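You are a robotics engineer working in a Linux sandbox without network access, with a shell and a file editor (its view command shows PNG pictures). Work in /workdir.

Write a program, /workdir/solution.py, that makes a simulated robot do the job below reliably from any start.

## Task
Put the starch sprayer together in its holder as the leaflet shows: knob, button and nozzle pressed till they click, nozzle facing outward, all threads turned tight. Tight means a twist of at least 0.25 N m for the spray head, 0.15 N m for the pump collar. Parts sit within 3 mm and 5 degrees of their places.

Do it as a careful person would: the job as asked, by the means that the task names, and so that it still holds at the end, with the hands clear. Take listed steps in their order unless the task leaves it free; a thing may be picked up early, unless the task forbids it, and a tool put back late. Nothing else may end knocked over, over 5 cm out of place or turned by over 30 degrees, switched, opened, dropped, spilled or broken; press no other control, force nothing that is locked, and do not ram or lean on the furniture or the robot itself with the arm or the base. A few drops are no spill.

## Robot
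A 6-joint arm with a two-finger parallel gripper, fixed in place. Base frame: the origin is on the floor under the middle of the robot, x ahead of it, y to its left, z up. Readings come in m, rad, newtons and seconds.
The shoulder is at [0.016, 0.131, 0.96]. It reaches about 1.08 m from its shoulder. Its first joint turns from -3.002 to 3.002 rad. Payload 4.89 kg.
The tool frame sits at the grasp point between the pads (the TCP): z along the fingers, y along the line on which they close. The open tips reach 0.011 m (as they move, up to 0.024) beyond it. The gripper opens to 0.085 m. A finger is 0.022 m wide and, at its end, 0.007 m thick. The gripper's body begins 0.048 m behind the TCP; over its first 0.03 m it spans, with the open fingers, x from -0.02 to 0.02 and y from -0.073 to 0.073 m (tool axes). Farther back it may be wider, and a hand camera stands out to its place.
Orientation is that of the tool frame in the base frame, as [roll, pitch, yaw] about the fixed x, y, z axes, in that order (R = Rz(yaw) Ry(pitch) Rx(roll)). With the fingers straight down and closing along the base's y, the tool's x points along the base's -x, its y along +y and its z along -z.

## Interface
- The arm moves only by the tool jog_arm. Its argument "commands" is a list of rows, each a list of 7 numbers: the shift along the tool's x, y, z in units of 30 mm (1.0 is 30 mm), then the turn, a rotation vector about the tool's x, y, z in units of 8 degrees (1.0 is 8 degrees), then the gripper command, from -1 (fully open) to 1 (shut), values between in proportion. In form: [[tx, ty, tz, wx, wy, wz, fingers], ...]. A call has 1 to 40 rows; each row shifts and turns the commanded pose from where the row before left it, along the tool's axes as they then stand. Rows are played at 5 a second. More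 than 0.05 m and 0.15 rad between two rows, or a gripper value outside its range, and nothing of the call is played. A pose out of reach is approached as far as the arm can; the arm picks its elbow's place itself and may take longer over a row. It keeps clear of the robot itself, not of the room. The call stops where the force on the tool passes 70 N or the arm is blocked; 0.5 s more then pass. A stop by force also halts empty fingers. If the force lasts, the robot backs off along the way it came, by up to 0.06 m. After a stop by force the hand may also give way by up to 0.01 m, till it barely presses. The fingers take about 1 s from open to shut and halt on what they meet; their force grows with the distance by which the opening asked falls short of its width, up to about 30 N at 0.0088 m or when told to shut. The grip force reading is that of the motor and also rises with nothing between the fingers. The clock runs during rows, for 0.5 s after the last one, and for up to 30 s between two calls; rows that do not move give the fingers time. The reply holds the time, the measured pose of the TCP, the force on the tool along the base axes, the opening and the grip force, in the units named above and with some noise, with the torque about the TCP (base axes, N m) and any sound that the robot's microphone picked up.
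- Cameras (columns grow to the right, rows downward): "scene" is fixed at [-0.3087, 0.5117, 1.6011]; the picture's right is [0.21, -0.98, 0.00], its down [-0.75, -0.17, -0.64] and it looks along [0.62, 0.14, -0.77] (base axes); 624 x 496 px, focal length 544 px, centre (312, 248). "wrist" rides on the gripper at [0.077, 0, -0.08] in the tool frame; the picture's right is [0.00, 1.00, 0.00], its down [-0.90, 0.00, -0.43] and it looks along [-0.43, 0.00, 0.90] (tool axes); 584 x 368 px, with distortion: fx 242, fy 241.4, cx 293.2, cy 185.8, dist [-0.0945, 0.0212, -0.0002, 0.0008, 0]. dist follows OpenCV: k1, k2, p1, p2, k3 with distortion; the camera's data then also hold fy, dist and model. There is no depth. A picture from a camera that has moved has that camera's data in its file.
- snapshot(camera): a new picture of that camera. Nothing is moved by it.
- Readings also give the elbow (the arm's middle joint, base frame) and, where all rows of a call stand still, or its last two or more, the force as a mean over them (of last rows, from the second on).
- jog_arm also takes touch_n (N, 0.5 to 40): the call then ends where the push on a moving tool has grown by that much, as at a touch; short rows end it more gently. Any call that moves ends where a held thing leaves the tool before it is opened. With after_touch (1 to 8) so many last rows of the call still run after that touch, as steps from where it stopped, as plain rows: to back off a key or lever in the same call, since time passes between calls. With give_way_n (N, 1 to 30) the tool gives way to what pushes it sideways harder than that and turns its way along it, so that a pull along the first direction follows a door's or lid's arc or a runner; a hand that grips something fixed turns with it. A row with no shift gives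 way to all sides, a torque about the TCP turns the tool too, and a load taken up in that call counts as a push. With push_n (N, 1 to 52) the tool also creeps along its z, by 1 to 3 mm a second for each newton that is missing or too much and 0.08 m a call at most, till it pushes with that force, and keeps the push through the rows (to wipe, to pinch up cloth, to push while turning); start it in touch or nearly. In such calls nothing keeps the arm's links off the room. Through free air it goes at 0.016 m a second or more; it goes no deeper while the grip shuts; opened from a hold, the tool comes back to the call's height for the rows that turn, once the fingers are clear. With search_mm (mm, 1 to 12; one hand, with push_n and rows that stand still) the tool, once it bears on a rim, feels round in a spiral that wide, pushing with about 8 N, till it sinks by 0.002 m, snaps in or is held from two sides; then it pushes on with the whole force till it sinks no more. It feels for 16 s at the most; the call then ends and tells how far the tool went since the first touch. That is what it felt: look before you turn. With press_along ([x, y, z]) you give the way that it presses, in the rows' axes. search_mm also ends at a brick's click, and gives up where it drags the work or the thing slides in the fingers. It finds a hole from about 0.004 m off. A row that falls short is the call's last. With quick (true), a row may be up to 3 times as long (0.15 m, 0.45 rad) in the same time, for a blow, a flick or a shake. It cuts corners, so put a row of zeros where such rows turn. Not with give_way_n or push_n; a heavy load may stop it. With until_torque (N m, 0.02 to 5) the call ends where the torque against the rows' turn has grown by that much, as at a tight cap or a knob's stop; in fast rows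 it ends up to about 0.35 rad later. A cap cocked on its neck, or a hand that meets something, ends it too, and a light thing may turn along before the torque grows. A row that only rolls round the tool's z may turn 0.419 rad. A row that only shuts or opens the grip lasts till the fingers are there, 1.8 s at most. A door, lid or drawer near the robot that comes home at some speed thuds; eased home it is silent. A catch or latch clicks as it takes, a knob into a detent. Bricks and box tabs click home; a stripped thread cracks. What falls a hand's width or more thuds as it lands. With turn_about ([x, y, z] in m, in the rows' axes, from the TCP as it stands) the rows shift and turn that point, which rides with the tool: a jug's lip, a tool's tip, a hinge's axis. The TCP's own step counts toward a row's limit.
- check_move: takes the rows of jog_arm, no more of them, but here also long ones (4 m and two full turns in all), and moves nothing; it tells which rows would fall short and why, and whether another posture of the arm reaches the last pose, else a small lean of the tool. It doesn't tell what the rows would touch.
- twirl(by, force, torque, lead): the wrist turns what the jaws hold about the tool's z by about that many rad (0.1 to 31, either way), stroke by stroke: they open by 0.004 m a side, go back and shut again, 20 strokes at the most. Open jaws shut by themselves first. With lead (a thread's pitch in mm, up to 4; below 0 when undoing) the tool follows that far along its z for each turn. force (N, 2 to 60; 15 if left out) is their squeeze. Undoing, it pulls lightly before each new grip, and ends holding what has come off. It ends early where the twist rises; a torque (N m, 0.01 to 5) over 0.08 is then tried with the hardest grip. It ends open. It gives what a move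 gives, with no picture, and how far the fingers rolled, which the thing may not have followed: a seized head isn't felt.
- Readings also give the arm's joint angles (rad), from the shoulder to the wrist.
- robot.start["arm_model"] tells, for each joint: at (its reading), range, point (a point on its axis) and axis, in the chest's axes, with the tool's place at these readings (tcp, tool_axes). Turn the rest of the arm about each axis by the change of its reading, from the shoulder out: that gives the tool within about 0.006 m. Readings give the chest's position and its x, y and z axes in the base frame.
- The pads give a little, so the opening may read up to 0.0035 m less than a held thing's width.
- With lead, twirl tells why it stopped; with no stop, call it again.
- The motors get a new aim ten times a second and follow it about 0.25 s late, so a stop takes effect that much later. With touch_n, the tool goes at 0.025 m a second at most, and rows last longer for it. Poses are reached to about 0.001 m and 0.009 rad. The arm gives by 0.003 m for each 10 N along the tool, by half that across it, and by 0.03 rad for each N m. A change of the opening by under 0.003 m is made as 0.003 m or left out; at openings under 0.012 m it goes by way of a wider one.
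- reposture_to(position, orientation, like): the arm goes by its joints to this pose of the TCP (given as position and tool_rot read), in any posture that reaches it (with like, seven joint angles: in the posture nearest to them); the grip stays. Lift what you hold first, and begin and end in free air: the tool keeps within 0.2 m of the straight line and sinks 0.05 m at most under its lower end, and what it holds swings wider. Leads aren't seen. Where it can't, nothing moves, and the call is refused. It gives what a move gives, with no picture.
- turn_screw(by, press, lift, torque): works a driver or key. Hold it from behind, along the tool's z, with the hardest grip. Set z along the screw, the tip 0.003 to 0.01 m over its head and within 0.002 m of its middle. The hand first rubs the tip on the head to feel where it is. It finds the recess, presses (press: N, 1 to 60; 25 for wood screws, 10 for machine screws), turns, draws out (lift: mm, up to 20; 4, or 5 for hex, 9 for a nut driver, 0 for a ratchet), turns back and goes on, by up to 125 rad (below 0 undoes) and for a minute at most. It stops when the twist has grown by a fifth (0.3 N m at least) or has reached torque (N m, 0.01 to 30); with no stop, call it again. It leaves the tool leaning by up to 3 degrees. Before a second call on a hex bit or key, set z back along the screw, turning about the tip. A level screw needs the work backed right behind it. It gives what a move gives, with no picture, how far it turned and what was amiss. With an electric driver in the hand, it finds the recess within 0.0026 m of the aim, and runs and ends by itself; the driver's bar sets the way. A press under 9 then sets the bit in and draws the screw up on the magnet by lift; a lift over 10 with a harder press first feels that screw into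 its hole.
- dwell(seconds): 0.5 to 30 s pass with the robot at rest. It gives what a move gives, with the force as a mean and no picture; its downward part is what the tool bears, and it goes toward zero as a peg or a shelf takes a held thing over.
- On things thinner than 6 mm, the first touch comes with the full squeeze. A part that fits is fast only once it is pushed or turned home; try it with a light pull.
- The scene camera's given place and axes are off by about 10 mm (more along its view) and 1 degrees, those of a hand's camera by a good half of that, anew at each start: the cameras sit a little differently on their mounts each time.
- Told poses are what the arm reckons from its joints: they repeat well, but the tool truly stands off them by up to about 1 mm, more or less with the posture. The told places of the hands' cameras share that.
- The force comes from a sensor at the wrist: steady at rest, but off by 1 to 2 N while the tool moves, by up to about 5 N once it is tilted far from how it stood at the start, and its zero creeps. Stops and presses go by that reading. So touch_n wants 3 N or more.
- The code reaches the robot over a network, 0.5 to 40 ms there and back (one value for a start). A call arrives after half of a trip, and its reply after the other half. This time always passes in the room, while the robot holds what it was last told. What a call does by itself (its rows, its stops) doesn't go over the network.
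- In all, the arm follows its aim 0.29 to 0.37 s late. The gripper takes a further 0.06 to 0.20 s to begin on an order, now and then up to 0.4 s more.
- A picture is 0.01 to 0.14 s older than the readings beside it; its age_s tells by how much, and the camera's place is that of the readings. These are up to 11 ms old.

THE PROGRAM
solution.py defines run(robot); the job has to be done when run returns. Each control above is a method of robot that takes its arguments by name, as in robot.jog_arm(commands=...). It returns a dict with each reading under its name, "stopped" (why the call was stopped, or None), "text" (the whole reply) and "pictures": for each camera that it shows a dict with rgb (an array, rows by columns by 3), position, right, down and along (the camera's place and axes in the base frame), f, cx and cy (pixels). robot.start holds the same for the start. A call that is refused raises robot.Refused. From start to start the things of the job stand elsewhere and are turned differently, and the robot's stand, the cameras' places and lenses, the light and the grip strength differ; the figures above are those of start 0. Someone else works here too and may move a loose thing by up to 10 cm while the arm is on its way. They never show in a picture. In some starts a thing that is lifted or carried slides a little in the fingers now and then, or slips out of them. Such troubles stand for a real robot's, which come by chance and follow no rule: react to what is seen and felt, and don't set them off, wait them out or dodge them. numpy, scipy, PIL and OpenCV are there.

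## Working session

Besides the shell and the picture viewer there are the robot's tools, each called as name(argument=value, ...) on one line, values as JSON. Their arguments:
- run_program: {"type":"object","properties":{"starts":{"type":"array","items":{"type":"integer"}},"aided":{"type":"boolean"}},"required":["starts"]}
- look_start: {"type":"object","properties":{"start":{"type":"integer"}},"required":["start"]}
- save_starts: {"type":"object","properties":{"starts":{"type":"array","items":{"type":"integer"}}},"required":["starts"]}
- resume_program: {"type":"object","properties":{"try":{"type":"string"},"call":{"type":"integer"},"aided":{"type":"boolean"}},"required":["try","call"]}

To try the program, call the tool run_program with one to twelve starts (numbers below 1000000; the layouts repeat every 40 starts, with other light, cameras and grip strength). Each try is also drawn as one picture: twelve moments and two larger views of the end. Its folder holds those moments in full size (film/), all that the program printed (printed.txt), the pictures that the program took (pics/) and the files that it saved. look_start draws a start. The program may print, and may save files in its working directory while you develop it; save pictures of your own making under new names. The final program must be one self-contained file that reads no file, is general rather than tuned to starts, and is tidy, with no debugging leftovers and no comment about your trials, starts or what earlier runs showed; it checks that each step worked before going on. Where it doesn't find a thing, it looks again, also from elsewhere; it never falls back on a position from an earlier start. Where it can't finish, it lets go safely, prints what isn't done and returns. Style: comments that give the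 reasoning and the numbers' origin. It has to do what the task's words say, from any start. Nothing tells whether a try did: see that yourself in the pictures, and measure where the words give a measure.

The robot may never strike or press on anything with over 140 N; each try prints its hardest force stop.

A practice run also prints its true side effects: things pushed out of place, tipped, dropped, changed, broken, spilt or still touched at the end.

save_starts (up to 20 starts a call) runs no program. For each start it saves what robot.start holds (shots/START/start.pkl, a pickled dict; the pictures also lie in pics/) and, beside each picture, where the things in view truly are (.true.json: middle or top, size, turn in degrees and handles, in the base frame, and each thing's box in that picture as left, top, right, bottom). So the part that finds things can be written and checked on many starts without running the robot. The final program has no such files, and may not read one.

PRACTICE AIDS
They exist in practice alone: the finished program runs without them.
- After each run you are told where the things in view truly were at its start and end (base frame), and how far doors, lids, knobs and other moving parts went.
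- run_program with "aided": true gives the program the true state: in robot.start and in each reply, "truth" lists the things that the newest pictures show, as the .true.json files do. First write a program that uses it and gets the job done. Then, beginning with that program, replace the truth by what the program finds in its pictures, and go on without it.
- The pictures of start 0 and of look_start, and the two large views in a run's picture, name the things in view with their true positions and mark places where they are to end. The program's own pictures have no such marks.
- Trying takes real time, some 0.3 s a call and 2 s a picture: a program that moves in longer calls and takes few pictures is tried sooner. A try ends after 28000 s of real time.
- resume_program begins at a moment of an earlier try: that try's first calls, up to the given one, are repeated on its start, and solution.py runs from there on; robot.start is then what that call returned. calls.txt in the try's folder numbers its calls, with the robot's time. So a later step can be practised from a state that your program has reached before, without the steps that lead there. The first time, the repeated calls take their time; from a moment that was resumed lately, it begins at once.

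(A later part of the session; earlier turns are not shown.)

```bash
cd /workdir && cat tmp/q0.py tmp/q1.py; cat src/60*.py
```

```text
exec(open('/workdir/dev/off.py').read())
def pics(run):
    out={}
    for f in sorted(glob.glob(f'runs/{run}/pics/*_wrist.json')):
        p=json.load(open(f)); p={k:np.array(v) if isinstance(v,list) else v for k,v in p.items()}; p['file']=f[:-4]+'png'; out[int(os.path.basename(f).split('_')[0])]=p
    return out
def prepared(run,x,y,yaw):
    P=pics(run); N=sorted(P); f=f'tmp/cal_{run}.pkl'
    lens_at=np.eye(4); lens_at[:3,:3]=np.array([[0,1,0],[-.902,0,-.431],[-.431,0,.902]]).T; lens_at[:3,3]=LENS_AT
    def view(n,bench,mount,gain=1.0,opening=85):
        p=dict(P[n],rgb=cv2.imread(P[n]['file'])[:,:,::-1].copy()); c=inverse(bench)@camera_pose(p)
        return View(p,c@mount,c@inverse(lens_at),opening,gain)
    if not os.path.exists(f):
        S=N[2:11]; mount=calibrate([dict(P[n],rgb=cv2.imread(P[n]['file'])[:,:,::-1].copy()) for n in S[:6]]); bench=pose((x,y,740),yaw*DEG*UP)
        for k in range(2):
            V=[view(n,bench,mount) for n in S]; T=find_nearby(LANDMARKS,V,*[np.arange(-12,13,3.0)]*2,np.arange(-3,3.1,1.5),12)
            T,seat=fit_mount(LANDMARKS,T,V,[(BOTTLE,T)],(5,4,3,2,1.5,1,.7,.7)); mount,bench=mount@seat,bench@stood(T,T[2,3])
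        pickle.dump((bench,mount,white_balance([view(n,bench,mount) for n in S[:6]])),open(f,'wb'))
    c=pickle.load(open(f,'rb')); return N,lambda n:view(n,*c)
def built(upto):
    P={FIXTURE:HERE,BOTTLE:HERE,ROOM:HERE}
    for s in STEPS[:PARTS.index(upto)+1]: P[s.part]=seat(s,P)@about('z',-11.5*DEG*(s.part is HEAD))
    return P
exec(open('/workdir/tmp/q0.py').read())
for run,x,y,yaw in (('049_start767',295,660,0),('049_start764',395,660,0),('049_start765',605,400,-45),('043_start737',None,0,0)):
    if x is None: continue
    N,view=prepared(run,x,y,yaw); P=built(KNOB); T=P.pop(KNOB); things=list(P.items()); row=[]
    for n in N:
        if n<400: continue
        v=view(n); d=length(v.eye-T[:3,3])
        if d>185 or v.sees(carry(T,KNOB.flesh),things).mean()<.8: continue
        F=fit(KNOB,T,[v],things,(2,2,.3,1,1,2)); e=edge_support(KNOB,F,[v],things)[0]
        row.append('%d: e%.2f c%.2f'%(n,e,colour_support(KNOB,F,[v],things)))
    print(run,' | '.join(row))


# ---------------------------------------------------------------- looking and moving about

def standing(x, y, z, towards, tilt=0):
    """Tool pose with the fingers down and the camera towards that bearing; a positive tilt lowers the camera."""
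    return pose((x, y, z), towards * DEG * UP) @ DOWN @ about("y", -tilt * DEG)


# Together the high views show every corner of the bench past the rack and the bottle. The low ones, with their
# slant, pin the camera's mount down.
HIGH_VIEWS = [standing(*v) for v in ((0, -170, 250, -90), (-40, 40, 250, -90), (110, 100, 230, 0, -18),
                                     (120, -90, 240, -20, -5), (-150, -60, 240, -170, 10), (-110, 110, 250, 160, -10))]
LOW_VIEWS = [standing(*v) for v in ((-50, -30, 165, -150, -25), (0, 30, 175, -90, 25), (10, -40, 170, -60, -25))]
HOME = standing(-40, -20, 280, -90)  # the fingertips 80 mm over the finished sprayer
OVER_ALL = 125  # clears the tallest loose part (114 mm), wherever it may stand
PLAUSIBLE = 0.2  # for edge support times colour support; clutter seldom gets nearly half of both right


class Cell:
    """What is known of the bench, and the ways to look at it and move over it."""

    def __init__(self, robot):
        self.robot, self.arm = robot, Arm(robot)
        self.mount, self.gain = HERE, 1.0  # the hand camera's true seat, and its white balance
        # Till the leaflet is found, the arm keeps off the whole back of the bench.
        self.places = {FIXTURE: HERE, BOTTLE: HERE, ROOM: HERE, LEAFLET: pose((20, 170, 0))}
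        self.done = []  # the parts that are fitted
        self.unsure = set()  # parts that may lie any way up
        # Where to look first for a part: where it was taken from or was going, and for the plunger in the rack.
        self.likeliest = {part: [] for part in PARTS}
        self.likeliest[PLUNGER] = [stood(hole.at, PLUNGER.stands) for hole in RACK_HOLES]
        self.refuted = {part: [] for part in PARTS}  # places that a closer look did not bear out
        self.views = []  # since anything last changed on the bench
        self.held, self.grip, self.width = None, HERE, 0.0  # the part in the hand, its pose there, the opening on it
        self.random = np.random.default_rng(0)

    def things(self, *but):
        return [(shape, T) for shape, T in self.places.items() if shape not in but]

    def loose(self):
        return [part for part in PARTS if part not in self.done and part is not self.held]

    # -- moving

    @property
    def pace(self):
        """Millimetres a row in free air; a load goes gently, so as not to be flung if it comes loose."""
        return 25.0 if self.held else FAST_SHIFT

    def route(self, goal):
        """Stops on a clear way to the goal: straight up, across, and straight down. Empty if there is none."""
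        arm, start, things = self.arm, self.arm.tool, self.things()
        load = carry(self.grip, self.held.skin) if self.held else np.zeros((0, 3))
        reach = np.vstack([hand_balls(arm.opening)[0], load])
        hang = max(T[2, 3] - carry(T, reach)[:, 2].min() for T in (start, goal))
        ends = arm.gap(np.array([start, goal]), arm.opening, things, load)
        if ends[1] == OUT_OF_REACH:
            return []
        least = min(4, *ends) - 1  # 3 mm covers the models' error, unless an end of the way is tighter than that

        # A loose part may have been moved, so the hand stays over the tallest. The lower a load is carried, the
        # less it bounces if it falls; the plunger stays in its rack till it is its turn.
        floor = 22 + max((p.high[2] for p in self.loose() if p is not PLUNGER), default=0) if self.held else OVER_ALL

        def cost(stops):
            """One for each 10 mm, and more where a load is high or the way passes within 15 mm of something."""
            poses = np.concatenate([arm.between(a, b, 10, 0.08) for a, b in zip([start] + stops, stops)])
            gaps = arm.gap(poses, arm.opening, things, load)
            rise = (poses[:, 2, 3] - hang - floor).clip(min=0) / 30 * bool(self.held)
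            return np.sum(1 + rise + (15 - gaps).clip(min=0) ** 2 / 10) + 1e6 * (gaps.min() < least)

        def plain():
            for height in hang + np.array([floor, floor + 45, 160, 205, 255]):
                a, b = (raised(T, max(0, height - T[2, 3])) for T in (start, goal))
                across = pose(b[:3, 3] - a[:3, 3])
                yield from ([a, *via, b, goal] for via in ([], [across @ a], [inverse(across) @ b], [HOME]))
                if self.held and height < hang + 160 and a[2, 3] < goal[2, 3] - 20:
                    yield from staying_low(a)

        def staying_low(a):  # round the bottle if need be, and rising only near the goal
            for short, bearing in zip(*grid((70, 100, 130), np.arange(0, 360, 45) * DEG)):
                near = pose(short * about("z", bearing)[:3, 0]) @ goal
                low = raised(near, a[2, 3] - near[2, 3])
                half = (a + low)[:3, 3] / 2 * (1, 1, 0)
                wide = pose(unit(half) * max(length(half), 190) - low[:3, 3] * (1, 1, 0)) @ low
                yield from ([a, *via, low, near, goal] for via in ([], [wide]))

        def roundabout():  # near the end of its reach the arm can rise only by drawing in
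            inward = unit(carry(inverse(arm.bench), SHOULDER[None])[0] * (1, 1, 0))
            for k in range(80):
                a, b = (pose(self.random.choice([0, 40, 90]) * inward + self.random.uniform(0, 180) * UP) @ T
                        for T in (start, goal))
                via = standing(*self.random.uniform((-200, -300, OVER_ALL + hang, -180, -40), (150, 80, 380, 180, 40)))
                yield [a, via, b, goal]

        for ways in (plain, roundabout):
            options = list(ways())
            costs = [cost(stops) for stops in options]
            if min(costs) < 1e6:
                return options[np.argmin(costs)]
        return []

    def slipped(self):
        """Raises if the jaws have closed in on where the held part was."""
        if self.held and self.arm.opening < self.width - 0.5 * SQUEEZE:
            part, self.held = self.held, None
            self.lose(part)
            self.arm.note(self.robot.dwell(seconds=3))  # till it has stopped rolling
            self.views = []
            raise Trouble(f"the {part.name} left the fingers")

    def move(self, goal, step=FAST_SHIFT, **options):
        """Straight to the goal. False if a touch that was asked for ended the move."""
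        guard = {"touch_n": 15} if self.arm.knocks else {}  # three times what the force reading may drift
        for _ in range(4):
            arrived = self.arm.line(goal, step, **{**guard, **options})
            if "held thing" in self.arm.stopped:  # it may only have slid: see whether the jaws close in
                self.arm.shift((0, 0, 0), rest=4)
                self.slipped()
                continue
            self.slipped()
            if arrived or "touch_n" in options:
                return arrived
            self.arm.knocks += 1
            break
        raise Trouble(f"the arm stopped: {self.arm.stopped}")

    def visit(self, goal):
        """Goes to the goal by a clear way. False if there is none."""
        stops = self.route(goal)
        for stop in stops:
            if length((stop - self.arm.tool)[:3, 3]) <= 2 and angle_between(stop, self.arm.tool) <= 1.5 * DEG:
                continue  # it is there already, as nearly as the arm reaches a pose
            if stop is goal:
                self.descend(stop)
            else:
                self.move(stop, self.pace)
        return bool(stops)

    def descend(self, goal):
        """Straight to the goal. It goes slowly and ready to stop at a touch from where the hand passes near
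        something, and wherever it sinks with a load or down among the loose parts."""
        start = self.arm.tool
        poses = self.arm.between(start, goal, 5, 0.08)
        safe = self.arm.gap(poses, self.arm.opening, self.things()) > 12
        if goal[2, 3] < start[2, 3] - 10:
            safe &= (poses[:, 2, 3] - tip_reach(self.arm.opening) > OVER_ALL) & (self.held is None)
        quick = np.cumprod(safe).sum()
        if quick:
            self.move(poses[quick - 1], self.pace)
        if quick < len(poses) and not self.move(goal, 5, touch_n=10):
            self.move(start, 10)
            raise Trouble("the hand touched something on its way down")

    def travel(self, goal):
        if not self.visit(goal):
            raise Trouble("no clear way for the arm")

    # -- looking

    def open_wide(self):
        """Opens the jaws out of the camera's way. The hand first leaves a place that is too tight for that."""
        if any(self.arm.gap(self.arm.tool[None], opening, self.things()) < 1 for opening in (WIDEST / 2, WIDEST)):
            self.travel(HOME)
        self.arm.jaws(WIDEST)

    def picture(self):
        self.arm.shift((0, 0, 0), rest=1)  # a picture may be 0.14 s older than the pose told with it
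        return self.robot.snapshot(camera="wrist")["pictures"]["wrist"], self.arm.told, self.arm.opening

    def view(self, picture, told, opening):
        back = inverse(self.arm.bench)
        return View(picture, back @ camera_pose(picture) @ self.mount, back @ told, opening, self.gain)

    def look(self):
        return self.view(*self.picture())

    def keep(self, views):
        self.views = (self.views + views)[-18:]  # each takes up to 9 MB

    def tour(self, poses, margin):
        """Pictures from those of the poses that the arm can take."""
        roomy = self.arm.gap(np.array(poses), self.arm.opening, self.things()) > margin
        return [self.picture() for T, fine in zip(poses, roomy) if fine and self.visit(T)]

    def anywhere(self, count):
        """Further places to look from, spread over the bench."""
        low, high = (-330, -300, 150, -180, -30), (200, 130, 280, 180, 40)
        return [standing(*self.random.uniform(low, high)) for _ in range(count)]

    def look_closely(self, points, count, *but):
        """Views of the points from near by, past everything else and from well different sides."""
        arm, centre = self.arm, (points.min(0) + points.max(0)) / 2
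        self.open_wide()
        spots = np.array([(25, 0, 40), (35, 65, 40), (35, -65, 40), (15, 0, 80), (25, 90, 80), (25, -90, 80),
                          (10, 0, 140), (10, 110, 160), (10, -110, 160)])  # in the tool frame, clear of the fingers
        turns = np.array([standing(0, 0, 0, towards, tilt) for towards in range(0, 360, 20) for tilt in (-25, 0, 25)])
        poses = (pose(centre) @ turns[:, None] @ pose(-spots)).reshape(-1, 4, 4)
        for opening, margin in ((WIDEST, 12), (WIDEST / 2, 5), (0, 5)):  # the jaws may be shut from there
            poses = poses[arm.gap(poses, opening, self.things()) > margin]
        eyes = carry(poses, LENS_AT[None])[:, 0]
        points = self.random.choice(points, 12)
        hidden = np.any([shape.hides(T, np.tile(points, (len(eyes), 1)), np.repeat(eyes, 12, 0))
                         for shape, T in self.things(*but)], 0).reshape(-1, 12).mean(1)
        size = np.ptp(points, axis=0).max()
        # From 125 mm a pixel is half a millimetre. Views 55 degrees apart tell depth about as well as width.
        cost = 8 * hidden + np.abs(length(eyes - centre) - max(125, 1.4 * size)) / 50
        views = []
        while len(views) < count and cost.min(initial=np.inf) < np.inf:
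            k = np.argmin(cost + 0.4 * np.abs(arm.joints(poses) - arm.joints(arm.tool)).sum(1))
            cost[k] = np.inf
            if self.visit(poses[k]):
                views.append(self.look())
                apart = np.arccos(np.clip(unit(eyes - centre) @ unit(eyes[k] - centre), -1, 1))
                cost += 6 * ramp(apart, 55 * DEG, 0)
        if not views:
            raise Trouble("no place to look from")
        self.keep(views)
        return views

    # -- the bench

    def find_the_bench(self):
        """Places the bench frame by the scene camera, and then more nearly by the hand camera."""
        arm, picture = self.arm, self.robot.start["pictures"]["scene"]
        for _ in range(4):
            support, bench = find_bench(View(picture, camera_pose(picture)), 1100, 180, TABLE)
            if support > 0.5:  # clutter can mimic up to 0.4 of the edges
                break
            # The arm may be in the way. Towards its own stand and upward it meets nothing.
            out = arm.told[:3, 3] * (1, 1, 0)
            arm.shift(40 * UP - unit(out) * np.clip(length(out) - 380, 0, 120) + 70 * np.cross(UP, unit(out)))
            picture = self.robot.snapshot(camera="scene")["pictures"]["scene"]
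        else:
            raise Trouble("the holder is not in view")
        arm.bench = bench
        # The scene camera may be 70 mm out, so the hand turns only once it is well away from the wall.
        arm.shift(HOME[:3, 3] - arm.tool[:3, 3])
        arm.jaws(WIDEST)
        for T in (HOME, along("y", -60) @ HOME, along("x", -60) @ HOME):
            self.move(T)
            support, bench = find_bench(self.look(), 120, 10, 0)
            if support > 0.45:
                arm.bench = arm.bench @ bench
                return
        raise Trouble("the holder is not where the scene camera showed it")

    def calibrate(self):
        """Finds the hand camera's seat and the bench frame to about 0.5 mm, the light's cast and the leaflet."""
        pictures = self.tour(HIGH_VIEWS, 20)
        for more in (LOW_VIEWS, self.anywhere(6), self.anywhere(6)):
            self.mount = calibrate([picture for picture, _, _ in pictures])
            for again in (False, True):  # the first fit makes it safe to go lower for more pictures
                views = [self.view(*p) for p in pictures]
                T = find_nearby(LANDMARKS, views, *[np.arange(-24, 25, 3.0)] * 2, np.arange(-3, 3.1, 1.5), 12)
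                T, seat = fit_mount(LANDMARKS, T, views, [(BOTTLE, T)], (5, 4, 3, 2, 1.5, 1, 0.7, 0.7))
                support = edge_support(LANDMARKS, T, views, [(BOTTLE, T)])[0]
                self.mount, self.arm.bench = self.mount @ seat, self.arm.bench @ stood(T, T[2, 3])
                if not again:
                    pictures += self.tour(more, 12)
            if support > 0.6:  # most edges then lie within a pixel of the model's
                break
        else:
            raise Trouble("the hand camera's pictures do not agree")
        self.gain = white_balance(views[:6])
        self.views = [self.view(*p) for p in pictures]
        self.places[LEAFLET] = find_leaflet(self.views, self.things(LEAFLET, ROOM))

    # -- the parts

    def quality(self, part, T, views):
        """Edge support times colour support. Grey says nothing on a grey table, so there the edges count twice."""
        things = self.things(part)
        edges = edge_support(part, T, views, things)[0]
        return edges * (edges if part.colour == "grey" else colour_support(part, T, views, things))

    def can_rest(self, part, T):
        """A part neither floats nor sinks into things, except into the holes that are made for it."""
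        if lean(T) < 20 * DEG and any(length((T - other)[:2, 3]) < 15 for other in self.likeliest[part]):
            return True
        return abs(clearance(carry(T, part.skin), 0, self.things(part))) < 5

    def best_of(self, part, guesses, views):
        """The best of the fits from these guesses: its quality and its pose. One that accounts for more edges, like
        a cap seen from its open side, counts for more, and upright gets the benefit of doubt."""
        def merit(found):
            quality, T = found
            count = edge_support(part, T, views, self.things(part))[1]
            return quality * count ** 0.25 * (1.1 if lean(T) < 10 * DEG else 1)

        fits = [self.settled(part, T, views) for T in guesses]
        return max(((self.quality(part, T, views) * self.can_rest(part, T), T) for T in fits), key=merit)

    def settled(self, part, T, views):
        """The pose fitted to the views. If that stands on the bench or on the part's stand, it does so exactly."""
        things = self.things(part)
        if len(views) > 1:
            T = fit(part, T, views, things, (3, 3, 3, 8, 8, 8))
        if part is RING and lean(T) > 90 * DEG:  # it is the same either way up
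            T = T @ pose(2 * RING.middle) @ DOWN
        for height in {0, part.stands}:
            if lean(T) < 9 * DEG and abs(T[2, 3] - height) < 2.5:
                return fit(part, stood(T, height), views, things, (3, 3, 0.01, 0.01, 0.01, 8), (3, 2, 1.5, 1, 1, 0.7))
        return T if len(views) > 1 else fit(part, T, views, things, (1, 1, 0.3, 1, 1, 2))

    def search(self, part, upright):
        """Looks for the part in the views so far, first where it is likeliest, and notes a plausible place."""
        # One that has fallen may lie on the bench, the holder, the rack or the sprayer.
        heights = [part.stands + 0.8 * part.high[2]] if upright else [5, 13, 25, 40, 82, 95, 125, 160]
        things = self.things(part)

        def judged(guesses):
            quality, T = self.best_of(part, guesses, self.views)
            middle = carry(T, part.middle[None])[0]
            return quality * 0.6 ** sum(length(middle - other) < 20 for other in self.refuted[part]), T

        found = [judged([T]) for T in self.likeliest[part]]
        for spot in likely_spots(part, self.views, things, heights, 8 if part.colour in ("black", "grey") else 3):
            if any(quality > 2 * PLAUSIBLE for quality, _ in found):
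                break
            guess = pose_at(part, spot, self.views, things, "upright" if upright else "any way")
            found.append(judged(other_ways(part, guess, self.views, not upright)))
        quality, T = best(found)
        if quality > (1.2 if upright else 0.6) * PLAUSIBLE:  # a closer look follows on any find
            self.places[part] = T

    def take_stock(self, needed, upright=False):
        """Checks all loose parts from above and looks for those that have gone; for the needed ones, again and
        again from other places. With `upright`, they are first sought standing as they were laid out."""
        for attempt in range(4):
            if attempt or len(self.views) < 5:
                self.open_wide()
                self.keep([self.view(*p) for p in self.tour(self.anywhere(6) if attempt else HIGH_VIEWS, 12)])
            for part in self.loose():
                if part in self.places and self.gone(part, self.views):
                    self.lose(part)
            # The plainest parts first: once known, they no longer mislead the search for the others.
            for standing_only in (True, False) if upright else (False,):
                for part in (TUBE, HEAD, KNOB, RING, COLLAR, NOZZLE, BUTTON, BARREL, PLUNGER):
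                    if part in self.loose() and part not in self.places:
                        self.search(part, standing_only)
            if all(part in self.places for part in needed):
                return

    def lose(self, part):
        """Forgets where the part is, and which way up."""
        self.places.pop(part, None)
        self.unsure.add(part)

    def gone(self, part, views):
        """Whether the views show the part's place well, but not the part."""
        T, things = self.places[part], self.things(part)
        views = [v for v in views if v.sees(carry(T, part.flesh), things).mean() > 0.5]
        return bool(views) and self.quality(part, self.settled(part, T, views), views) < 0.7 * PLAUSIBLE

    def track_bottle(self, views):
        """The bottle has play in its holder. Follows it, with what is fitted, by its rim or by the head."""
        anchor, shape = (HEAD, HEAD) if HEAD in self.done else (BOTTLE, RIM)
        was = self.places[anchor]
        T = fit(shape, was, views, self.things(anchor), (2, 2, 1, 0.3, 0.3, 3 * (anchor is HEAD) + 0.01))
        for thing in [BOTTLE] + self.done:
            self.places[thing] = T @ inverse(was) @ self.places[thing]

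    def inspect(self, part):
        """Measures the part's pose from close by; raises if it is not there."""
        if part not in self.places:
            self.take_stock([part])
            if part not in self.places:
                raise Lost(f"the {part.name} is nowhere to be seen")
        T = self.places[part]
        points = carry(T, part.skin)
        on_bottle = points[:, 2].max() > 110 and np.hypot(*T[:2, 3]) < 80  # up at its neck, within the head's span
        if on_bottle:
            points = points[points[:, 2] > points[:, 2].max() - 25]  # the rest may be sunk in it
        views = self.look_closely(points, 3 if part in self.unsure else 2, part)
        if on_bottle:
            self.track_bottle(views)
        unsure = part in self.unsure
        quality, T = self.best_of(part, other_ways(part, T, views, unsure), views)
        quality *= 1 if unsure else 1.5  # just as it was expected, less evidence will do
        if unsure or quality < 2 * PLAUSIBLE:
            guesses = [T] if unsure else []
            for posture in ("any way", "lying"):  # a half hidden part has many fair fits; on its side is the likeliest
                other = pose_at(part, points.mean(0), views, self.things(part), posture)
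                guesses += other_ways(part, other, views, True)
            found = self.best_of(part, guesses, views)
            quality, T = found if unsure else best([(quality, T), found])
        if quality < PLAUSIBLE * (0.7 if part.colour == "grey" else 1):  # grey on grey shows fewer of its edges
            self.refuted[part].append(carry(self.places[part], part.middle[None])[0])
            self.views = views  # the older ones may show it where it no longer is
            self.lose(part)
            raise Trouble(f"the {part.name} is not where it was thought to be")
        self.places[part] = T
        self.unsure.discard(part)
```

```bash
cd /workdir && cat src/80*.py
```

```text
# ---------------------------------------------------------------- the job

FIRM = 30  # N, the most that a push fit needs


class Job(Cell):
    """The handling and fitting of the parts."""

    def __init__(self, robot):
        super().__init__(robot)
        self.fast = set()  # parts whose click was heard or whose tightness was felt
        self.presses = []  # the forces that the part in work was pressed with since it was set in place
        self.aims = 0  # how often the nozzle was turned on its peg
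        self.misses = 0  # grips that have failed since the last good one
        self.stroke = np.zeros(3)  # the last one that was to draw a part into the open
        self.failed = []  # tool poses of grips and strokes that came to nothing
        self.doubted = []  # places where the last look before a grip failed; found there again, a part is there

    # -- handling

    def approach(self, goal, step, touch=5):
        """The last stretch, gently and in stages, since each stage takes out the drift of the one before.
        False if the hand or its load touched something."""
        return all(self.move(stage, step, touch_n=touch) for stage in self.arm.between(self.arm.tool, goal, 22, 1))

    def back_off(self, distance=30):
        self.arm.shift(-distance * self.arm.tool[:3, 2], step=15)

    def pick(self, part, grasp, lifted=True):
        """Takes the part, and checks by the jaws' opening that it is held as planned."""
        arm = self.arm
        self.failed.append(self.places[part] @ grasp.tool)  # till it has worked
        self.misses += 1
        arm.jaws(grasp.opening)
        self.travel(self.failed[-1] @ along("z", -grasp.back))
        # Someone may have moved it while the arm was on its way.
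        T, view = self.places[part], self.look()
        confirmed = any(length(T[:3, 3] - other) < 2 for other in self.doubted)
        if view.sees(carry(T, part.flesh), self.things(part)).mean() > 0.5 and not confirmed:
            seen = self.settled(part, T, [view])
            if self.quality(part, seen, [view]) < 0.7 * PLAUSIBLE or length(seen[:3, 3] - T[:3, 3]) > 5:
                self.views = []
                self.doubted.append(T[:3, 3])
                raise Trouble(f"the {part.name} is not under the hand as expected")
            T = self.places[part] = pose((seen[:3, 3] - T[:3, 3]) * (1, 1, 0)) @ T
        tool = T @ grasp.tool
        self.move(tool @ along("z", 5 - grasp.back))
        self.views = []
        if not self.approach(tool, 5) and length(tool[:3, 3] - arm.tool[:3, 3]) > 1.5:
            self.back_off(grasp.back)
            raise Trouble(f"the fingers met something on their way to the {part.name}")
        shut = max(0, grasp.width - SQUEEZE - 1)
        arm.jaws(shut)
        if not -4.5 < arm.opening - grasp.width < 2:  # the pads give by up to 3.5 mm
            width = arm.opening
            arm.jaws(grasp.opening)
            self.back_off(grasp.back)
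            self.unsure.add(part)
            if width < shut + 2:  # on nothing
                self.refuted[part].append(carry(T, part.middle[None])[0])
            raise Trouble(f"the jaws shut to {width:.0f} mm on the {part.name}, not to {grasp.width:.0f} mm")
        self.failed.pop()
        self.misses, self.stroke = 0, np.zeros(3)
        self.held, self.width = part, arm.opening
        self.likeliest[part].append(T)
        self.grip = inverse(arm.tool) @ self.places.pop(part)
        self.grip[1, 3] = inverse(grasp.tool)[1, 3]  # closing has centred it
        if lifted:
            self.move(tool @ along("z", -grasp.back), 12)
            if clearance(carry(arm.tool @ self.grip, part.skin), 0, self.things()) < 10:
                self.move(raised(tool @ along("z", -grasp.back), LIFT), 20)

    def check_grip(self):
        """Looks how the part sits in the fingers now, since it may have slid on the way."""
        tool = self.arm.tool
        self.grip = inverse(tool) @ pose_in_hand(self.held, tool @ self.grip, self.look(), tip_reach(self.width))

    def plan(self, goals):
        """The tool's pose that brings the held part to the best of the goals, and the opening to let go there."""
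        plan = placing(self.arm, self.grip, self.width, goals, self.things())
        if plan is None:
            raise Trouble(f"as it sits in the hand, the {self.held.name} can't be put there")
        return plan[1:]

    def over(self, goals):
        """Brings the held part over the best of the goals, and gives the plan for it."""
        for checked in (False, True):  # once to get there, once more to allow for how it then sits in the hand
            tool, opening = self.plan(goals)
            above = raised(tool, goals.lowered - max(0, (tool @ self.grip)[2, 3] - goals.poses[:, 2, 3].min()))
            if checked and angle_between(above, self.arm.tool) < 20 * DEG:
                self.move(above)
            else:
                self.travel(above)
            if not checked:
                self.check_grip()
        return tool, opening

    def let_go(self, opening):
        part, self.held = self.held, None
        self.places[part] = self.arm.tool @ self.grip
        self.arm.jaws(opening)
        self.back_off()
        self.views = []

    def put_down(self, goals):
        """Sets the held part down by touch. It may roll or topple, so its pose is in doubt afterwards."""
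        part = self.held
        tool, opening = self.over(goals)
        self.move(raised(tool, 10))
        self.approach(raised(tool, -1), 2)
        self.let_go(opening)
        self.unsure.add(part)

    def restage(self, part, may_clear=True):
        """Puts a part down where there is room, as near upright as it can be brought; or clears what is in its way."""
        T, things = self.places[part], self.things(part)
        for tip in (0, 90 * DEG, 180 * DEG):
            goals = bench_goals(part, tip, things, self.random)
            grasp = choose_grasp(self.arm, part, T, goals, things, self.failed)
            if grasp:
                print(f"moving the {part.name} to a free spot")
                self.pick(part, grasp)
                self.put_down(goals)
                return
        neighbours = [other for other in self.loose() if other in self.places and other is not part and may_clear]
        for other in sorted(neighbours, key=lambda other: length(self.places[other][:3, 3] - T[:3, 3]))[:3]:
            things = self.things(part, other)
            if choose_grasp(self.arm, part, T, bench_goals(part, min(lean(T), 90 * DEG), things, self.random), things):
                self.inspect(other)
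                return self.restage(other, False)
        self.draw_out(part)

    def draw_out(self, part):
        """Moves a part towards the open with the fingertips, from behind or resting lightly on it."""
        arm = self.arm
        plan = drawing_out(arm, part, self.places[part], self.things(part), self.failed, self.stroke)
        if plan is None:
            raise Trouble(f"the hand can't get at the {part.name}")
        print(f"drawing the {part.name} into the open")
        tool, stroke, opening, bears = plan
        self.stroke = stroke
        outside, *_, over = way_to(tool)
        self.failed.append(tool)  # which only matters if the part stays where it is
        arm.jaws(opening)
        self.travel(outside)
        self.views = []
        self.unsure.add(part)
        if self.approach(over, 5):
            if bears:
                self.approach(raised(tool, -8), 1.5, touch=3)
                arm.shift(stroke, step=3, push_n=4, press_along=(-arm.tool[2, :3]).tolist())
            elif self.approach(tool, 3):
                arm.shift(stroke, step=2, touch_n=5)  # slowly, so that a round part doesn't roll far
            moved = (arm.tool - tool)[:3, 3] * (1, 1, 0)
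            self.places[part] = pose(moved * (0.5 if bears else 0.85)) @ self.places[part]
            arm.shift((over - arm.tool)[2, 3] * UP - 3 * unit(stroke), step=5)
            if self.route(HOME):
                return
            self.move(over, 8)  # the way in is known to be clear
        self.move(outside, 12)

    def make_room(self):
        """The head, once on, overhangs the holder. Moves away the parts that it would shield."""
        built = {shape: T for shape, T in self.places.items() if shape not in self.loose()}
        for step in STEPS[len(self.done):]:
            T = self.places.get(step.part)
            if HEAD in built and T is not None and length(T[:2, 3]) < 140:
                grasp = choose_grasp(self.arm, step.part, T, seat_goals(step, built), list(built.items()))
                if grasp is None or grasp.cost > 7:  # a plain grip costs 2 to 6
                    self.inspect(step.part)
                    self.restage(step.part)
            built[step.part] = seat(step, built)

    # -- fitting

    def ease(self, zero):
        """Takes a downward push off, so that the arm doesn't spring forward when the jaws open."""
        self.arm.shift(UP * max(0.5, self.arm.force[2] - zero - 2) / STIFFNESS, rest=2)

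    def push(self, limit, floor, zero):
        """Presses down in small steps till there is a click, `limit` newtons are reached or the tool is down at
        `floor`. Gives the force that it came to."""
        arm, clicks = self.arm, self.arm.clicks
        for _ in range(int(arm.tool[2, 3] - floor + limit)):  # ample for the way down and for the arm's give
            if arm.clicks > clicks or arm.force[2] - zero >= limit or arm.tool[2, 3] <= floor:
                break
            arm.shift(-1.5 * UP, rest=2)
            self.slipped()
        return arm.force[2] - zero

    def sunk(self, step, T):
        """How deep a long part at T already sticks in its mouth, however aslant; 0 if it doesn't."""
        mouth = carry(inverse(T) @ seat(step, self.places), UP[None] * step.depth)[0]
        return mouth[2] if step.depth > 50 and length(mouth[:2]) < 12 and mouth[2] > 12 and lean(T) < 45 * DEG else 0

    def lower(self, step, aim, end, short, zero):
        """Lowers the held part from `short` to `end` mm over its seat, where the tool would be at `aim`.
        The head and the collar have only 0.5 mm of play, so on a rim it feels its way. True if it got there."""
        arm, clicks = self.arm, self.arm.clicks
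        near = step.rests - 2 if step.perches else max(end, step.rests) + 2.5

        def there():
            return arm.tool[2, 3] - aim[2, 3] < near or arm.clicks > clicks

        for radius in (4, 6, 4, 4):
            for _ in range(2):  # the joints stop up to a millimetre short; the second go takes that out
                self.move(raised(aim, short + 3), 3)
            # The arm stops 0.35 s after a touch. At 1 mm a row the push stays under the 9 N that swing a part
            # round between the pads.
            self.approach(raised(aim, max(end - 1, step.rests - 2)), 1, touch=4)
            if step.perches:  # only a push tells its bore from its rim; 12 N don't yet slide it in the pads
                self.push(12, aim[2, 3] + near - 1, zero)
                if not there():
                    self.ease(zero)
            caught = arm.tool[2, 3]
            if not there():
                arm.feel(radius)
                self.slipped()
            if there():
                return True
            short = (arm.tool - aim)[2, 3]
            if arm.tool[2, 3] < caught - 2:  # past one rim and on the next
                aim = pose((arm.tool - aim)[:3, 3] * (1, 1, 0)) @ aim
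            elif radius == 6 and short > step.depth - 2:  # still outside: the aim is farther off than a spiral reaches
                break
            arm.shift(4 * UP)
        return False

    def insert(self, step):
        """Puts the held part in its place, presses it there if it is to click, and lets go."""
        arm, part, goals, home = self.arm, step.part, seat_goals(step, self.places), seat(step, self.places)
        for _ in range(2):
            sunk = self.sunk(step, arm.tool @ self.grip)
            # One that sticks in its mouth is only set upright: drawn out aslant, it would hook and lift the bottle.
            tool, opening = self.plan(goals) if sunk else self.over(goals)
            end = (tool @ self.grip - home)[2, 3]  # how far over its seat it is to be let go
            arm.shift((0, 0, 0), rest=3)
            zero, clicks = arm.force[2], arm.clicks
            if self.lower(step, raised(tool, -end), end, step.depth - sunk, zero):
                break
            short = (arm.tool @ self.grip - home)[2, 3]
            if self.sunk(step, arm.tool @ self.grip):
                self.let_go(opening)
                raise Trouble(f"the {part.name} sticks {short:.0f} mm over its seat")
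            # If it met the rim early, it has slid down in the fingers by that much, which one picture hardly shows.
            self.grip = inverse(arm.tool) @ raised(arm.tool @ self.grip, min(0, step.depth - short))
            arm.shift(UP * max(12, step.depth + 15 - short), step=8)
        else:
            raise Trouble(f"the {part.name} catches {short:.0f} mm over its seat")
        if step.clicks and arm.clicks == clicks:  # where the fingers have no room to follow it home, they stop short
            self.push(FIRM, tool[2, 3] - (4 if end < 1 else 1), zero)
        self.ease(zero)
        self.let_go(opening)
        if step.clicks and arm.clicks > clicks:
            self.fast.add(part)
        if step.perches and part not in self.fast:
            self.unsure.add(part)
        else:
            self.places[part] = raised(home, step.rests * (not step.clicks))

    def from_above(self, point, opening, width, turns=np.arange(0, 360, 10) * DEG):
        """Brings the fingers straight down to 20 mm over the point. Gives the tool's pose with the tips at it once
        they are `width` apart."""
        tools = pose(point + UP * tip_reach(width)) @ about("z", turns) @ DOWN
        gaps = self.arm.gap(raised(tools, 2), opening, self.things())
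        tool = tools[np.argmin(np.abs(self.arm.joints(tools)[:, 5]) + 20 / gaps.clip(min=0.01))]
        self.arm.jaws(opening)
        self.travel(raised(tool, 25))
        self.move(raised(tool, 20))
        self.views = []
        return tool

    def around(self, part, **options):
        """Brings the open jaws down round a part that stands in its place. False if they met something."""
        hold = part.holds[0]
        tips = carry(self.places[part], UP[None] * (hold.height - hold.bite))[0]
        return self.approach(self.from_above(tips, hold.width + 12, hold.width, **options), 5)

    def screw(self, step):
        """Turns the part tight. One that was tight while still high is cocked, and is first turned back."""
        arm, part = self.arm, step.part
        turn = 2 * np.pi * (step.rests / step.pitch + 0.5)  # its whole thread, and half a turn to spare
        if self.around(part):
            height = arm.tool[2, 3]
            if part in self.fast:
                self.fast.remove(part)
                arm.twirl(by=-turn, force=30, lead=-step.pitch)
            else:
                arm.twirl(by=turn, force=20, torque=step.torque, lead=step.pitch)
                if "torque" in arm.stopped:
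                    self.fast.add(part)
            self.places[part] = raised(self.places[part], arm.tool[2, 3] - height)
        arm.jaws(part.holds[0].width + 14)
        self.back_off()

    def press(self, step):
        """Presses a part that is already started with the fingertips. Gives how far over its seat it stayed."""
        arm, part = self.arm, step.part
        high = (self.places[part] - seat(step, self.places))[2, 3]
        opening = 16 if part in (TUBE, RING) else 0  # to span their bores
        tool = self.from_above(carry(self.places[part], UP[None] * part.high[2])[0], opening, opening)
        self.move(raised(tool, 11), 5)
        arm.shift((0, 0, 0), rest=3)
        zero, clicks = arm.force[2], arm.clicks
        self.approach(raised(tool, -1), 1.5)
        self.presses.append(self.push(FIRM if step.clicks else 6, tool[2, 3] - step.depth - 4, zero))
        if arm.clicks > clicks:
            self.fast.add(part)
        elif step.clicks:  # it may have been pushed askew
            self.unsure.add(part)
        left = high + (arm.tool - tool)[2, 3]
        self.ease(zero)
        self.back_off()
        self.places[part] = raised(self.places[part], -high)
        return left

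    def seat_ring(self, step):
        """Feels whether the ring is down: its edges run so close to the neck's that pictures don't tell.
        If one side is up on the rim, 7 mm higher, jaws that close to under its 40 mm just over the rim ease it off."""
        self.places[RING] = seat(step, self.places)
        if self.press(step) < 3.5:
            return True
        print("the sealing ring lies on the rim")
        tips = carry(self.places[BOTTLE], np.array([step.mouth]))[0] + 2 * UP
        for turn in (0, np.pi / 2):
            if self.approach(self.from_above(tips, 58, 37, turn + np.array([0, np.pi])), 5):
                self.arm.jaws(37)
            self.arm.jaws(58)
            self.back_off()
        return False

    def aim_nozzle(self, by):
        """Turns the nozzle on its peg, with the pads on either side of its spout."""
        arm, T = self.arm, self.places[NOZZLE]
        self.aims += 1
        if self.around(NOZZLE, turns=heading(T) + np.array([0, np.pi])):
            arm.jaws(NOZZLE.holds[0].width - SQUEEZE)
            arm.play(arm.tool @ about("z", -np.linspace(0, by, 12)[1:]), until_torque=0.3)
            self.places[NOZZLE] = T @ about("z", by)
        arm.jaws(NOZZLE.holds[0].width + 12)
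        self.back_off()

    def misfit(self, step):
        """How far the part is from its seat: sideways at the mouth, upward, its lean and its turn."""
        T, home = self.places[step.part], seat(step, self.places)
        mouth = UP[None] * min(step.depth, step.part.high[2])
        off = (carry(T, mouth) - carry(home, mouth))[0]
        return length(off[:2]), off[2], lean(T), wrap(heading(T) - heading(home))

    def advance(self, step):
        """Looks at the step's part and does the next thing that it needs. True once it is fitted."""
        part, home = step.part, seat(step, self.places)
        self.inspect(part)
        aside, high, tilt, turn = self.misfit(step)
        if part is RING and aside < 7 and abs(high) < 11 and tilt < 20 * DEG:
            return self.seat_ring(step)
        # The pictures are good to about 2 mm and 5 degrees here. That is enough, since a part is either home or
        # held up 6 mm or more; only a click or a twist has to be heard or felt.
        if aside < 4 and -4 < high < step.loose + 3 and tilt < 15 * DEG:
            borne = max(self.presses, default=0) >= FIRM  # what bears that without a click has clicked before
            if high < 3.5 and (part in self.fast or (borne or not (step.clicks or step.pitch)) and tilt < 7 * DEG):
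                # Of the 5 degrees allowed, 1.5 go to the pictures' error; one more is kept in hand if it can be.
                if part is not NOZZLE or abs(turn) < (2.5 if self.aims < 2 else 3.5) * DEG:
                    self.places[part] = raised(self.places[part], -high)
                    return True
                self.aim_nozzle(-turn)
                return False
            # After two presses in vain a part is set anew, but only one that is sure to be loose: the bottle is
            # light and stands free, so it would come along with one that has begun to hold.
            if step.pitch:
                self.screw(step)
                return False
            if len(self.presses) < 2 or part in self.fast or high < step.rests - 2:
                self.press(step)
                return False
        elif part in self.fast and length(carry(self.places[part] - home, part.middle[None])[0]) < 15:
            self.places[part] = home
            raise Trouble(f"the {part.name} is fast but looks askew")
        self.presses = []
        self.fast.discard(part)
        T = self.places[part] = squared(part, self.places[part])
        if self.misses >= 3:  # it lies awkwardly, and may lie better after a nudge
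            self.misses = 0
            self.draw_out(part)
            return False
        lifted = not self.sunk(step, T)
        grasp = choose_grasp(self.arm, part, T, seat_goals(step, self.places), self.things(part), self.failed, lifted)
        if grasp:
            self.likeliest[part].append(raised(home, step.rests))
            self.pick(part, grasp, lifted)
            self.insert(step)
        else:
            self.restage(part)
        return False

    def empty_hand(self):
        """Puts a held part on a free spot of the bench, as near upright as it can be brought."""
        if self.held:
            for tip in (0, 90 * DEG, 180 * DEG, lean(DOWN @ self.grip)):  # the last is just as it hangs
                goals = bench_goals(self.held, tip, self.things(), self.random)
                if placing(self.arm, self.grip, self.width, goals, self.things()):
                    break
            self.put_down(goals)

    def recover(self, part):
        """After trouble: empties the hand and sees where everything is now. A lost part's own search does that."""
        self.empty_hand()
        if part in self.places:
            self.take_stock([])

    def fit_part(self, step):
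        """Works at a step till it is done. That takes two or three rounds; 24 leave room for several mishaps."""
        troubled, searches, self.presses = False, 0, []
        for _ in range(24):
            try:
                if troubled:
                    self.recover(step.part)
                    troubled = False
                if step.part is HEAD and (HEAD not in self.places or length(self.places[HEAD][:2, 3]) > 10):
                    self.make_room()  # while the head is not yet on the bottle
                if self.advance(step):
                    self.done.append(step.part)
                    print(f"the {step.part.name} is fitted")
                    return
            except Exception as trouble:  # a refused call or a fit that breaks down calls for a new look, too
                print(trouble)
                troubled = True
                searches += isinstance(trouble, Lost)
                if searches == 2 or self.arm.knocks > 3:  # to go on would do more harm than good
                    break
        raise Trouble(f"the {step.part.name} could not be fitted")

    def assemble(self):
        self.find_the_bench()
        self.calibrate()
        self.take_stock(PARTS, upright=True)
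        self.track_bottle(self.look_closely(RIM.edges(HERE, UP * 500, 10)[0], 2, BOTTLE))
        for step in STEPS:
            self.fit_part(step)

    def finish(self):
        """Leaves the hand empty and clear."""
        try:
            self.empty_hand()
        except Trouble as trouble:
            print(trouble)
        if self.held:  # with no way to a free spot, it is lowered till it rests on whatever is under it
            self.arm.shift(-self.arm.tool[2, 3] * UP, step=3, touch_n=4)
            self.let_go(self.width + 10)
        self.visit(HOME)


def run(robot):
    job = Job(robot)
    for stage in (job.assemble, job.finish):
        try:
            stage()
        except Exception as trouble:  # whatever went wrong, the hand is still to be cleared and the state told
            print(trouble)
    missing = [part.name for part in PARTS if part not in job.done]
    print("not done: " + ", ".join(missing) if missing else "the sprayer is put together")
```

```bash
cd /workdir && cat src/40*.py; cat dev/ed.py; cat build.sh
```

```text
# ---------------------------------------------------------------- pictures

def camera_pose(picture):
    """The camera's told pose in the base frame."""
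    axes = np.column_stack([picture["right"], picture["down"], picture["along"]])
    return pose(1000 * np.array(picture["position"]), Rotation.from_matrix(axes).as_rotvec())


def lens(picture):
    """Camera matrix and distortion. The told centre counts from a pixel's corner, OpenCV from its middle."""
    matrix = np.array([[picture["f"], 0, picture["cx"] - 0.5],
                       [0, picture.get("fy", picture["f"]), picture["cy"] - 0.5], [0, 0, 1]])
    return matrix, np.array(picture.get("dist", np.zeros(5)), float)


def calibrate(pictures):
    """How the hand camera truly sits on its mount (it is off by up to 10 mm), as a pose in its told axes.

    The two sight lines to a feature seen from two places must meet; the mount error is what makes them."""
    sift, matcher = cv2.SIFT_create(contrastThreshold=0.02, enable_precise_upscale=True), cv2.BFMatcher()
    rays, marks = [], []
    for picture in pictures:
        spots, mark = sift.detectAndCompute(cv2.cvtColor(picture["rgb"], cv2.COLOR_RGB2GRAY), None)
        small = [k for k, spot in enumerate(spots) if spot.size < 8]  # big blobs shift with the viewpoint
        flat = cv2.undistortPointsIter(np.float64([[spots[k].pt] for k in small]), *lens(picture), None, None,
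                                       (cv2.TERM_CRITERIA_COUNT, 30, 0))[:, 0]
        rays.append(np.column_stack([flat, np.ones(len(flat))]))
        marks.append(mark[small])
    # Lowe's test: a match counts only if it is clearly better than the runner-up.
    matches = [(i, j, *rays[i][best.queryIdx], *rays[j][best.trainIdx])
               for i in range(len(pictures)) for j in range(i)
               for best, second in matcher.knnMatch(marks[i], marks[j], k=2) if best.distance < 0.75 * second.distance]
    matches = np.array(matches)
    matches = matches[length(matches[:, 2:5] - matches[:, 5:]) > 0.02]  # the fingers stand still in the picture
    told = np.array([camera_pose(picture) for picture in pictures])

    def misses(error, matches):
        """By how many pixels each pair of sight lines misses, to first order (Sampson's distance)."""
        cameras = told @ pose(error[:3], error[3:] * DEG)
        a, b = cameras[np.int32(matches[:, 0])], cameras[np.int32(matches[:, 1])]
        ray_a, ray_b = dot(a[:, :3, :3], matches[:, None, 2:5]), dot(b[:, :3, :3], matches[:, None, 5:])
        line_a, line_b = np.cross(b[:, :3, 3] - a[:, :3, 3], ray_b), np.cross(b[:, :3, 3] - a[:, :3, 3], ray_a)
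        slopes = [dot(line, camera[:, :3, k]) for line, camera in ((line_a, a), (line_b, b)) for k in (0, 1)]
        return pictures[0]["f"] * dot(line_b, ray_b) / np.linalg.norm(slopes, axis=0)

    error = np.zeros(6)
    for limit, scale in ((15, 2), (3, 0.5), (1.2, 0.3)):  # pixels; false matches drop out as the fit sharpens
        kept = matches[np.abs(misses(error, matches)) < limit]
        error = least_squares(misses, error, args=(kept,), loss="cauchy", f_scale=scale).x
    return pose(error[:3], error[3:] * DEG)


def edge_field(rgb):
    """Edges as a doubled-angle field on a twice finer grid, measured against the local brightness,
    so that an edge counts as much in a shadow as in the light."""
    fine = cv2.resize(rgb, None, fx=2, fy=2, interpolation=cv2.INTER_CUBIC)
    level = fine.mean(2, keepdims=True) + 30
    gx, gy = (cv2.Sobel(fine, cv2.CV_32F, k, 1 - k) / (4 * level) for k in (1, 0))
    return np.dstack([dot(gx, gx) - dot(gy, gy), 2 * dot(gx, gy)])


class View:
    """A picture with its camera's pose in the bench frame; for the hand camera also the tool's pose and opening.
    Many are kept at a time, so the images that are worked out from it are stored in half precision."""

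    def __init__(self, picture, camera, tool=None, opening=None, gain=1.0):
        self.camera, self.tool, self.evidence = camera, tool, {}
        self.matrix, self.distortion = lens(picture)
        self.raw, self.gain = picture["rgb"], np.float32(gain)
        self.height, self.width = self.raw.shape[:2]
        self.open = np.zeros((self.height, self.width), np.uint8)  # where neither border nor fingers are
        self.open[4:-4, 4:-4] = 1
        if tool is not None:
            centres, radii = hand_balls(opening)
            skin = centres[:, None] + (radii[:, None, None] + 1) * np.vstack([np.eye(3), -np.eye(3)])
            for side in (1, -1):
                finger = skin[(side * centres[:, 1] > 0) & (centres[:, 2] > -70)].reshape(-1, 3)
                cv2.fillConvexPoly(self.open, cv2.convexHull(np.int32(self.project(carry(tool, finger)) + 0.5)), 0)
            self.open[-25:] = 0  # the gripper's body
        field = edge_field(self.rgb)
        capped = field / (length(field)[..., None] + 0.04 ** 2)  # 4 % a pixel stands out from the grain
        coarse = cv2.resize(capped, (self.width, self.height), interpolation=cv2.INTER_AREA)
        self.field = np.float16(field)
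        self.soft_field = np.float16(cv2.GaussianBlur(coarse, (0, 0), 1.2) * self.open[..., None])

    @property
    def rgb(self):
        """The picture with its grain smoothed and its cast taken out."""
        return cv2.GaussianBlur(np.float32(self.raw), (0, 0), 0.7) * self.gain

    @property
    def eye(self):
        return self.camera[:3, 3]

    def project(self, points):
        """Pixels of points; those behind the camera land outside the picture."""
        own = (points - self.eye) @ self.camera[:3, :3]
        depth = np.maximum(own[..., 2], 1e-3)
        x, y = np.clip(own[..., 0] / depth, -9, 9), np.clip(own[..., 1] / depth, -9, 9)
        k1, k2, p1, p2 = self.distortion[:4]
        r2 = x * x + y * y
        bulge = 1 + r2 * (k1 + r2 * k2)
        bent = np.stack([x * bulge + 2 * p1 * x * y + p2 * (r2 + 2 * x * x),
                         y * bulge + 2 * p2 * x * y + p1 * (r2 + 2 * y * y)], -1)
        return bent * np.diag(self.matrix)[:2] + self.matrix[:2, 2]

    def read(self, image, pixels):
        """The values of an image of this view's size at the nearest pixels."""
        cell = np.int32(pixels.clip(0, (self.width - 1, self.height - 1)) + 0.5)
        return np.float32(image[cell[..., 1], cell[..., 0]])

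    def sees(self, points, things):
        """Which points lie in the picture with neither the fingers nor one of the things before them."""
        seen = self.read(self.open, self.project(points)) > 0
        for shape, T in things:
            seen[seen] = ~shape.hides(T, points[seen], self.eye)
        return seen

    def normals(self, points, ways):
        """Pixels of edge points and the unit normals of their edges in the picture."""
        pixels = self.project(points)
        run = unit(self.project(points + 0.1 * ways) - pixels)
        return pixels, np.stack([run[..., 1], -run[..., 0]], -1)

    def edge_near(self, pixels, normals, reach):
        """How far along its normal each pixel has an edge of its own direction, and how clear that is (0 to 1)."""
        offsets = np.arange(-np.ceil(2.5 * reach) - 0.5, np.ceil(2.5 * reach) + 1, 0.5)
        spots = 2 * (pixels[:, None] + offsets[:, None] * normals[:, None]) + 0.5
        (left, top), (right, bottom) = np.int32(spots.min((0, 1))).clip(min=0), np.int32(spots.max((0, 1))) + 2
        field = cv2.remap(np.float32(self.field[top:bottom, left:right]), np.float32(spots - (left, top)), None,
                          cv2.INTER_LINEAR)
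        strength = np.sqrt(dot(field, doubled(normals)[:, None]).clip(min=0))
        before, here, after = strength[:, :-2], strength[:, 1:-1], strength[:, 2:]
        clear = here ** 2 / (here ** 2 + 0.03 ** 2) * ((here > before) & (here >= after))
        offset = offsets[1:-1] + 0.25 * (after - before) / np.maximum(2 * here - before - after, 1e-9)
        best = np.argmax(clear * here ** 0.3 * np.exp(-0.5 * (offset / reach) ** 2), 1)[:, None]
        clear = np.take_along_axis(clear, best, 1)[:, 0]
        return np.take_along_axis(offset, best, 1)[:, 0] * (clear > 0), clear


def doubled(normals):
    """Directions with their angles doubled, so that light-to-dark and dark-to-light edges count alike."""
    return np.stack([normals[..., 0] ** 2 - normals[..., 1] ** 2, 2 * normals[..., 0] * normals[..., 1]], -1)


def rough_match(shape, poses, view, step):
    """For many poses at once, how well the shape's edges run along the picture's, to about two pixels.
    Clutter and hidden edges average to nothing."""
    pixels, normals = view.normals(*shape.edges(poses, view.eye, step))
    return np.mean(dot(view.read(view.soft_field, pixels), doubled(normals)), -1)


def match_edges(shape, T, view, things, reach):
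    """Pairs the shape's visible edge points with the picture's edges. Gives the points, the pixels that each moves
    across its edge for a mm along x, y and z, how far off the picture's edge lies, and how clear that is."""
    points, ways = shape.edges(T, view.eye, np.clip(length(shape.high - shape.low) / 30, 1.5, 5))
    seen = length(ways) > 0
    seen[seen] = view.sees(points[seen], [(shape, T)] + things)
    points, ways = points[seen], ways[seen]
    if not len(points):
        return points, points, np.zeros(0), np.zeros(0)
    pixels, normals = view.normals(points, ways)
    push = np.column_stack([dot(view.project(points + 0.1 * k) - pixels, normals) / 0.1 for k in np.eye(3)])
    return (points, push, *view.edge_near(pixels, normals, reach))


def pose_slopes(points, push, pivot):
    """Pixels that edge points move for a mm along, and a degree about, each axis of the pivot."""
    push = push @ pivot[:3, :3]
    return np.hstack([push, np.cross(carry(inverse(pivot), points), push) * DEG])


def best_step(rows, reach, slack, so_far):
    """Least squares on (slopes, offsets, clearness) rows that ignores stray edges and keeps the sum of all steps
    within about `slack`."""
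    slope, offset, clear = (np.concatenate(column) for column in zip(*rows))
    step, stiffness = np.zeros(len(slack)), 1 / np.square(slack)
    for _ in range(4):
        weight = clear / (1 + ((offset - slope @ step) / (0.6 * reach)) ** 2) ** 2 / (2 * reach ** 2)
        step = np.linalg.solve(slope.T * weight @ slope + np.diag(stiffness),
                               slope.T * weight @ offset - stiffness * so_far)
    return step


def fit(shape, start, views, things, slack, reaches=(4, 3, 2, 1.5, 1, 1, 0.7), axes=HERE):
    """The pose near `start` that lays the shape's visible edges on those of the views.

    `slack` says how far it may plausibly stray: mm along and degrees about the three `axes`.
    `reaches` are the pixels within which edges are paired, round by round."""
    T, change, pivot = start, np.zeros(6), axes.copy()
    pivot[:3, 3] = carry(start, shape.middle[None])[0]
    for reach in reaches:
        matches = [match_edges(shape, T, view, things, reach) for view in views]
        rows = [(pose_slopes(points, push, pivot @ pose(change[:3])), offset, clear)
                for points, push, offset, clear in matches]
        change += best_step(rows, reach, slack, change)
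        T = pivot @ pose(change[:3], change[3:] * DEG) @ inverse(pivot) @ start
    return T


def edge_support(shape, T, views, things):
    """The share of the shape's visible edges that the views confirm, and how many points that rests on."""
    matches = [match_edges(shape, T, view, things, 0.8) for view in views]
    marks = np.concatenate([clear * np.exp(-0.5 * (offset / 0.8) ** 2) for _, _, offset, clear in matches])
    return marks.sum() / (len(marks) + 10), len(marks)  # the 10 keeps a few lucky points from counting as proof


def fit_mount(shape, T, views, things, reaches):
    """Fits a known shape and the hand camera's seat on its mount together, and corrects the views.
    Gives the shape's pose and the seat's correction in the camera's axes."""
    seat, change = np.eye(4), np.zeros(12)
    for reach in reaches:
        rows = []
        for view in views:
            points, push, offset, clear = match_edges(shape, T, view, things, reach)
            rows.append((np.hstack([pose_slopes(points, push, T), -pose_slopes(points, push, view.camera)]),
                         offset, clear))
        # The shape stands level on the bench; the seat has about the error that the robot's description gives it.
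        step = best_step(rows, reach, (20, 20, 5, 1, 1, 5, 6, 6, 6, 1, 1, 1), change)
        change += step
        T, nudge = T @ pose(step[:3], step[3:6] * DEG), pose(step[6:9], step[9:] * DEG)
        seat = seat @ nudge
        for view in views:
            view.camera = view.camera @ nudge
    return T, seat
def sub(f, a, b):
    f='/workdir/src/'+[x for x in __import__('os').listdir('/workdir/src') if x.startswith(str(f))][0] if isinstance(f,int) else f
    s=open(f).read(); assert s.count(a)==1, (f, a, s.count(a)); open(f,'w').write(s.replace(a,b))
def cut(f, start, end, new):
    f='/workdir/src/'+[x for x in __import__('os').listdir('/workdir/src') if x.startswith(str(f))][0] if isinstance(f,int) else f
    s=open(f).read(); assert s.count(start)==1,(start,s.count(start)); a=s.index(start); b=s.index(end,a+1) if end else len(s); open(f,'w').write(s[:a]+new+s[b:])
#!/bin/bash
# build.sh [extra dev files]: solution.py = the sources, then any dev files
cd /workdir; cat src/*.py "$@" > solution.py; python -m py_compile solution.py && wc -l solution.py
```

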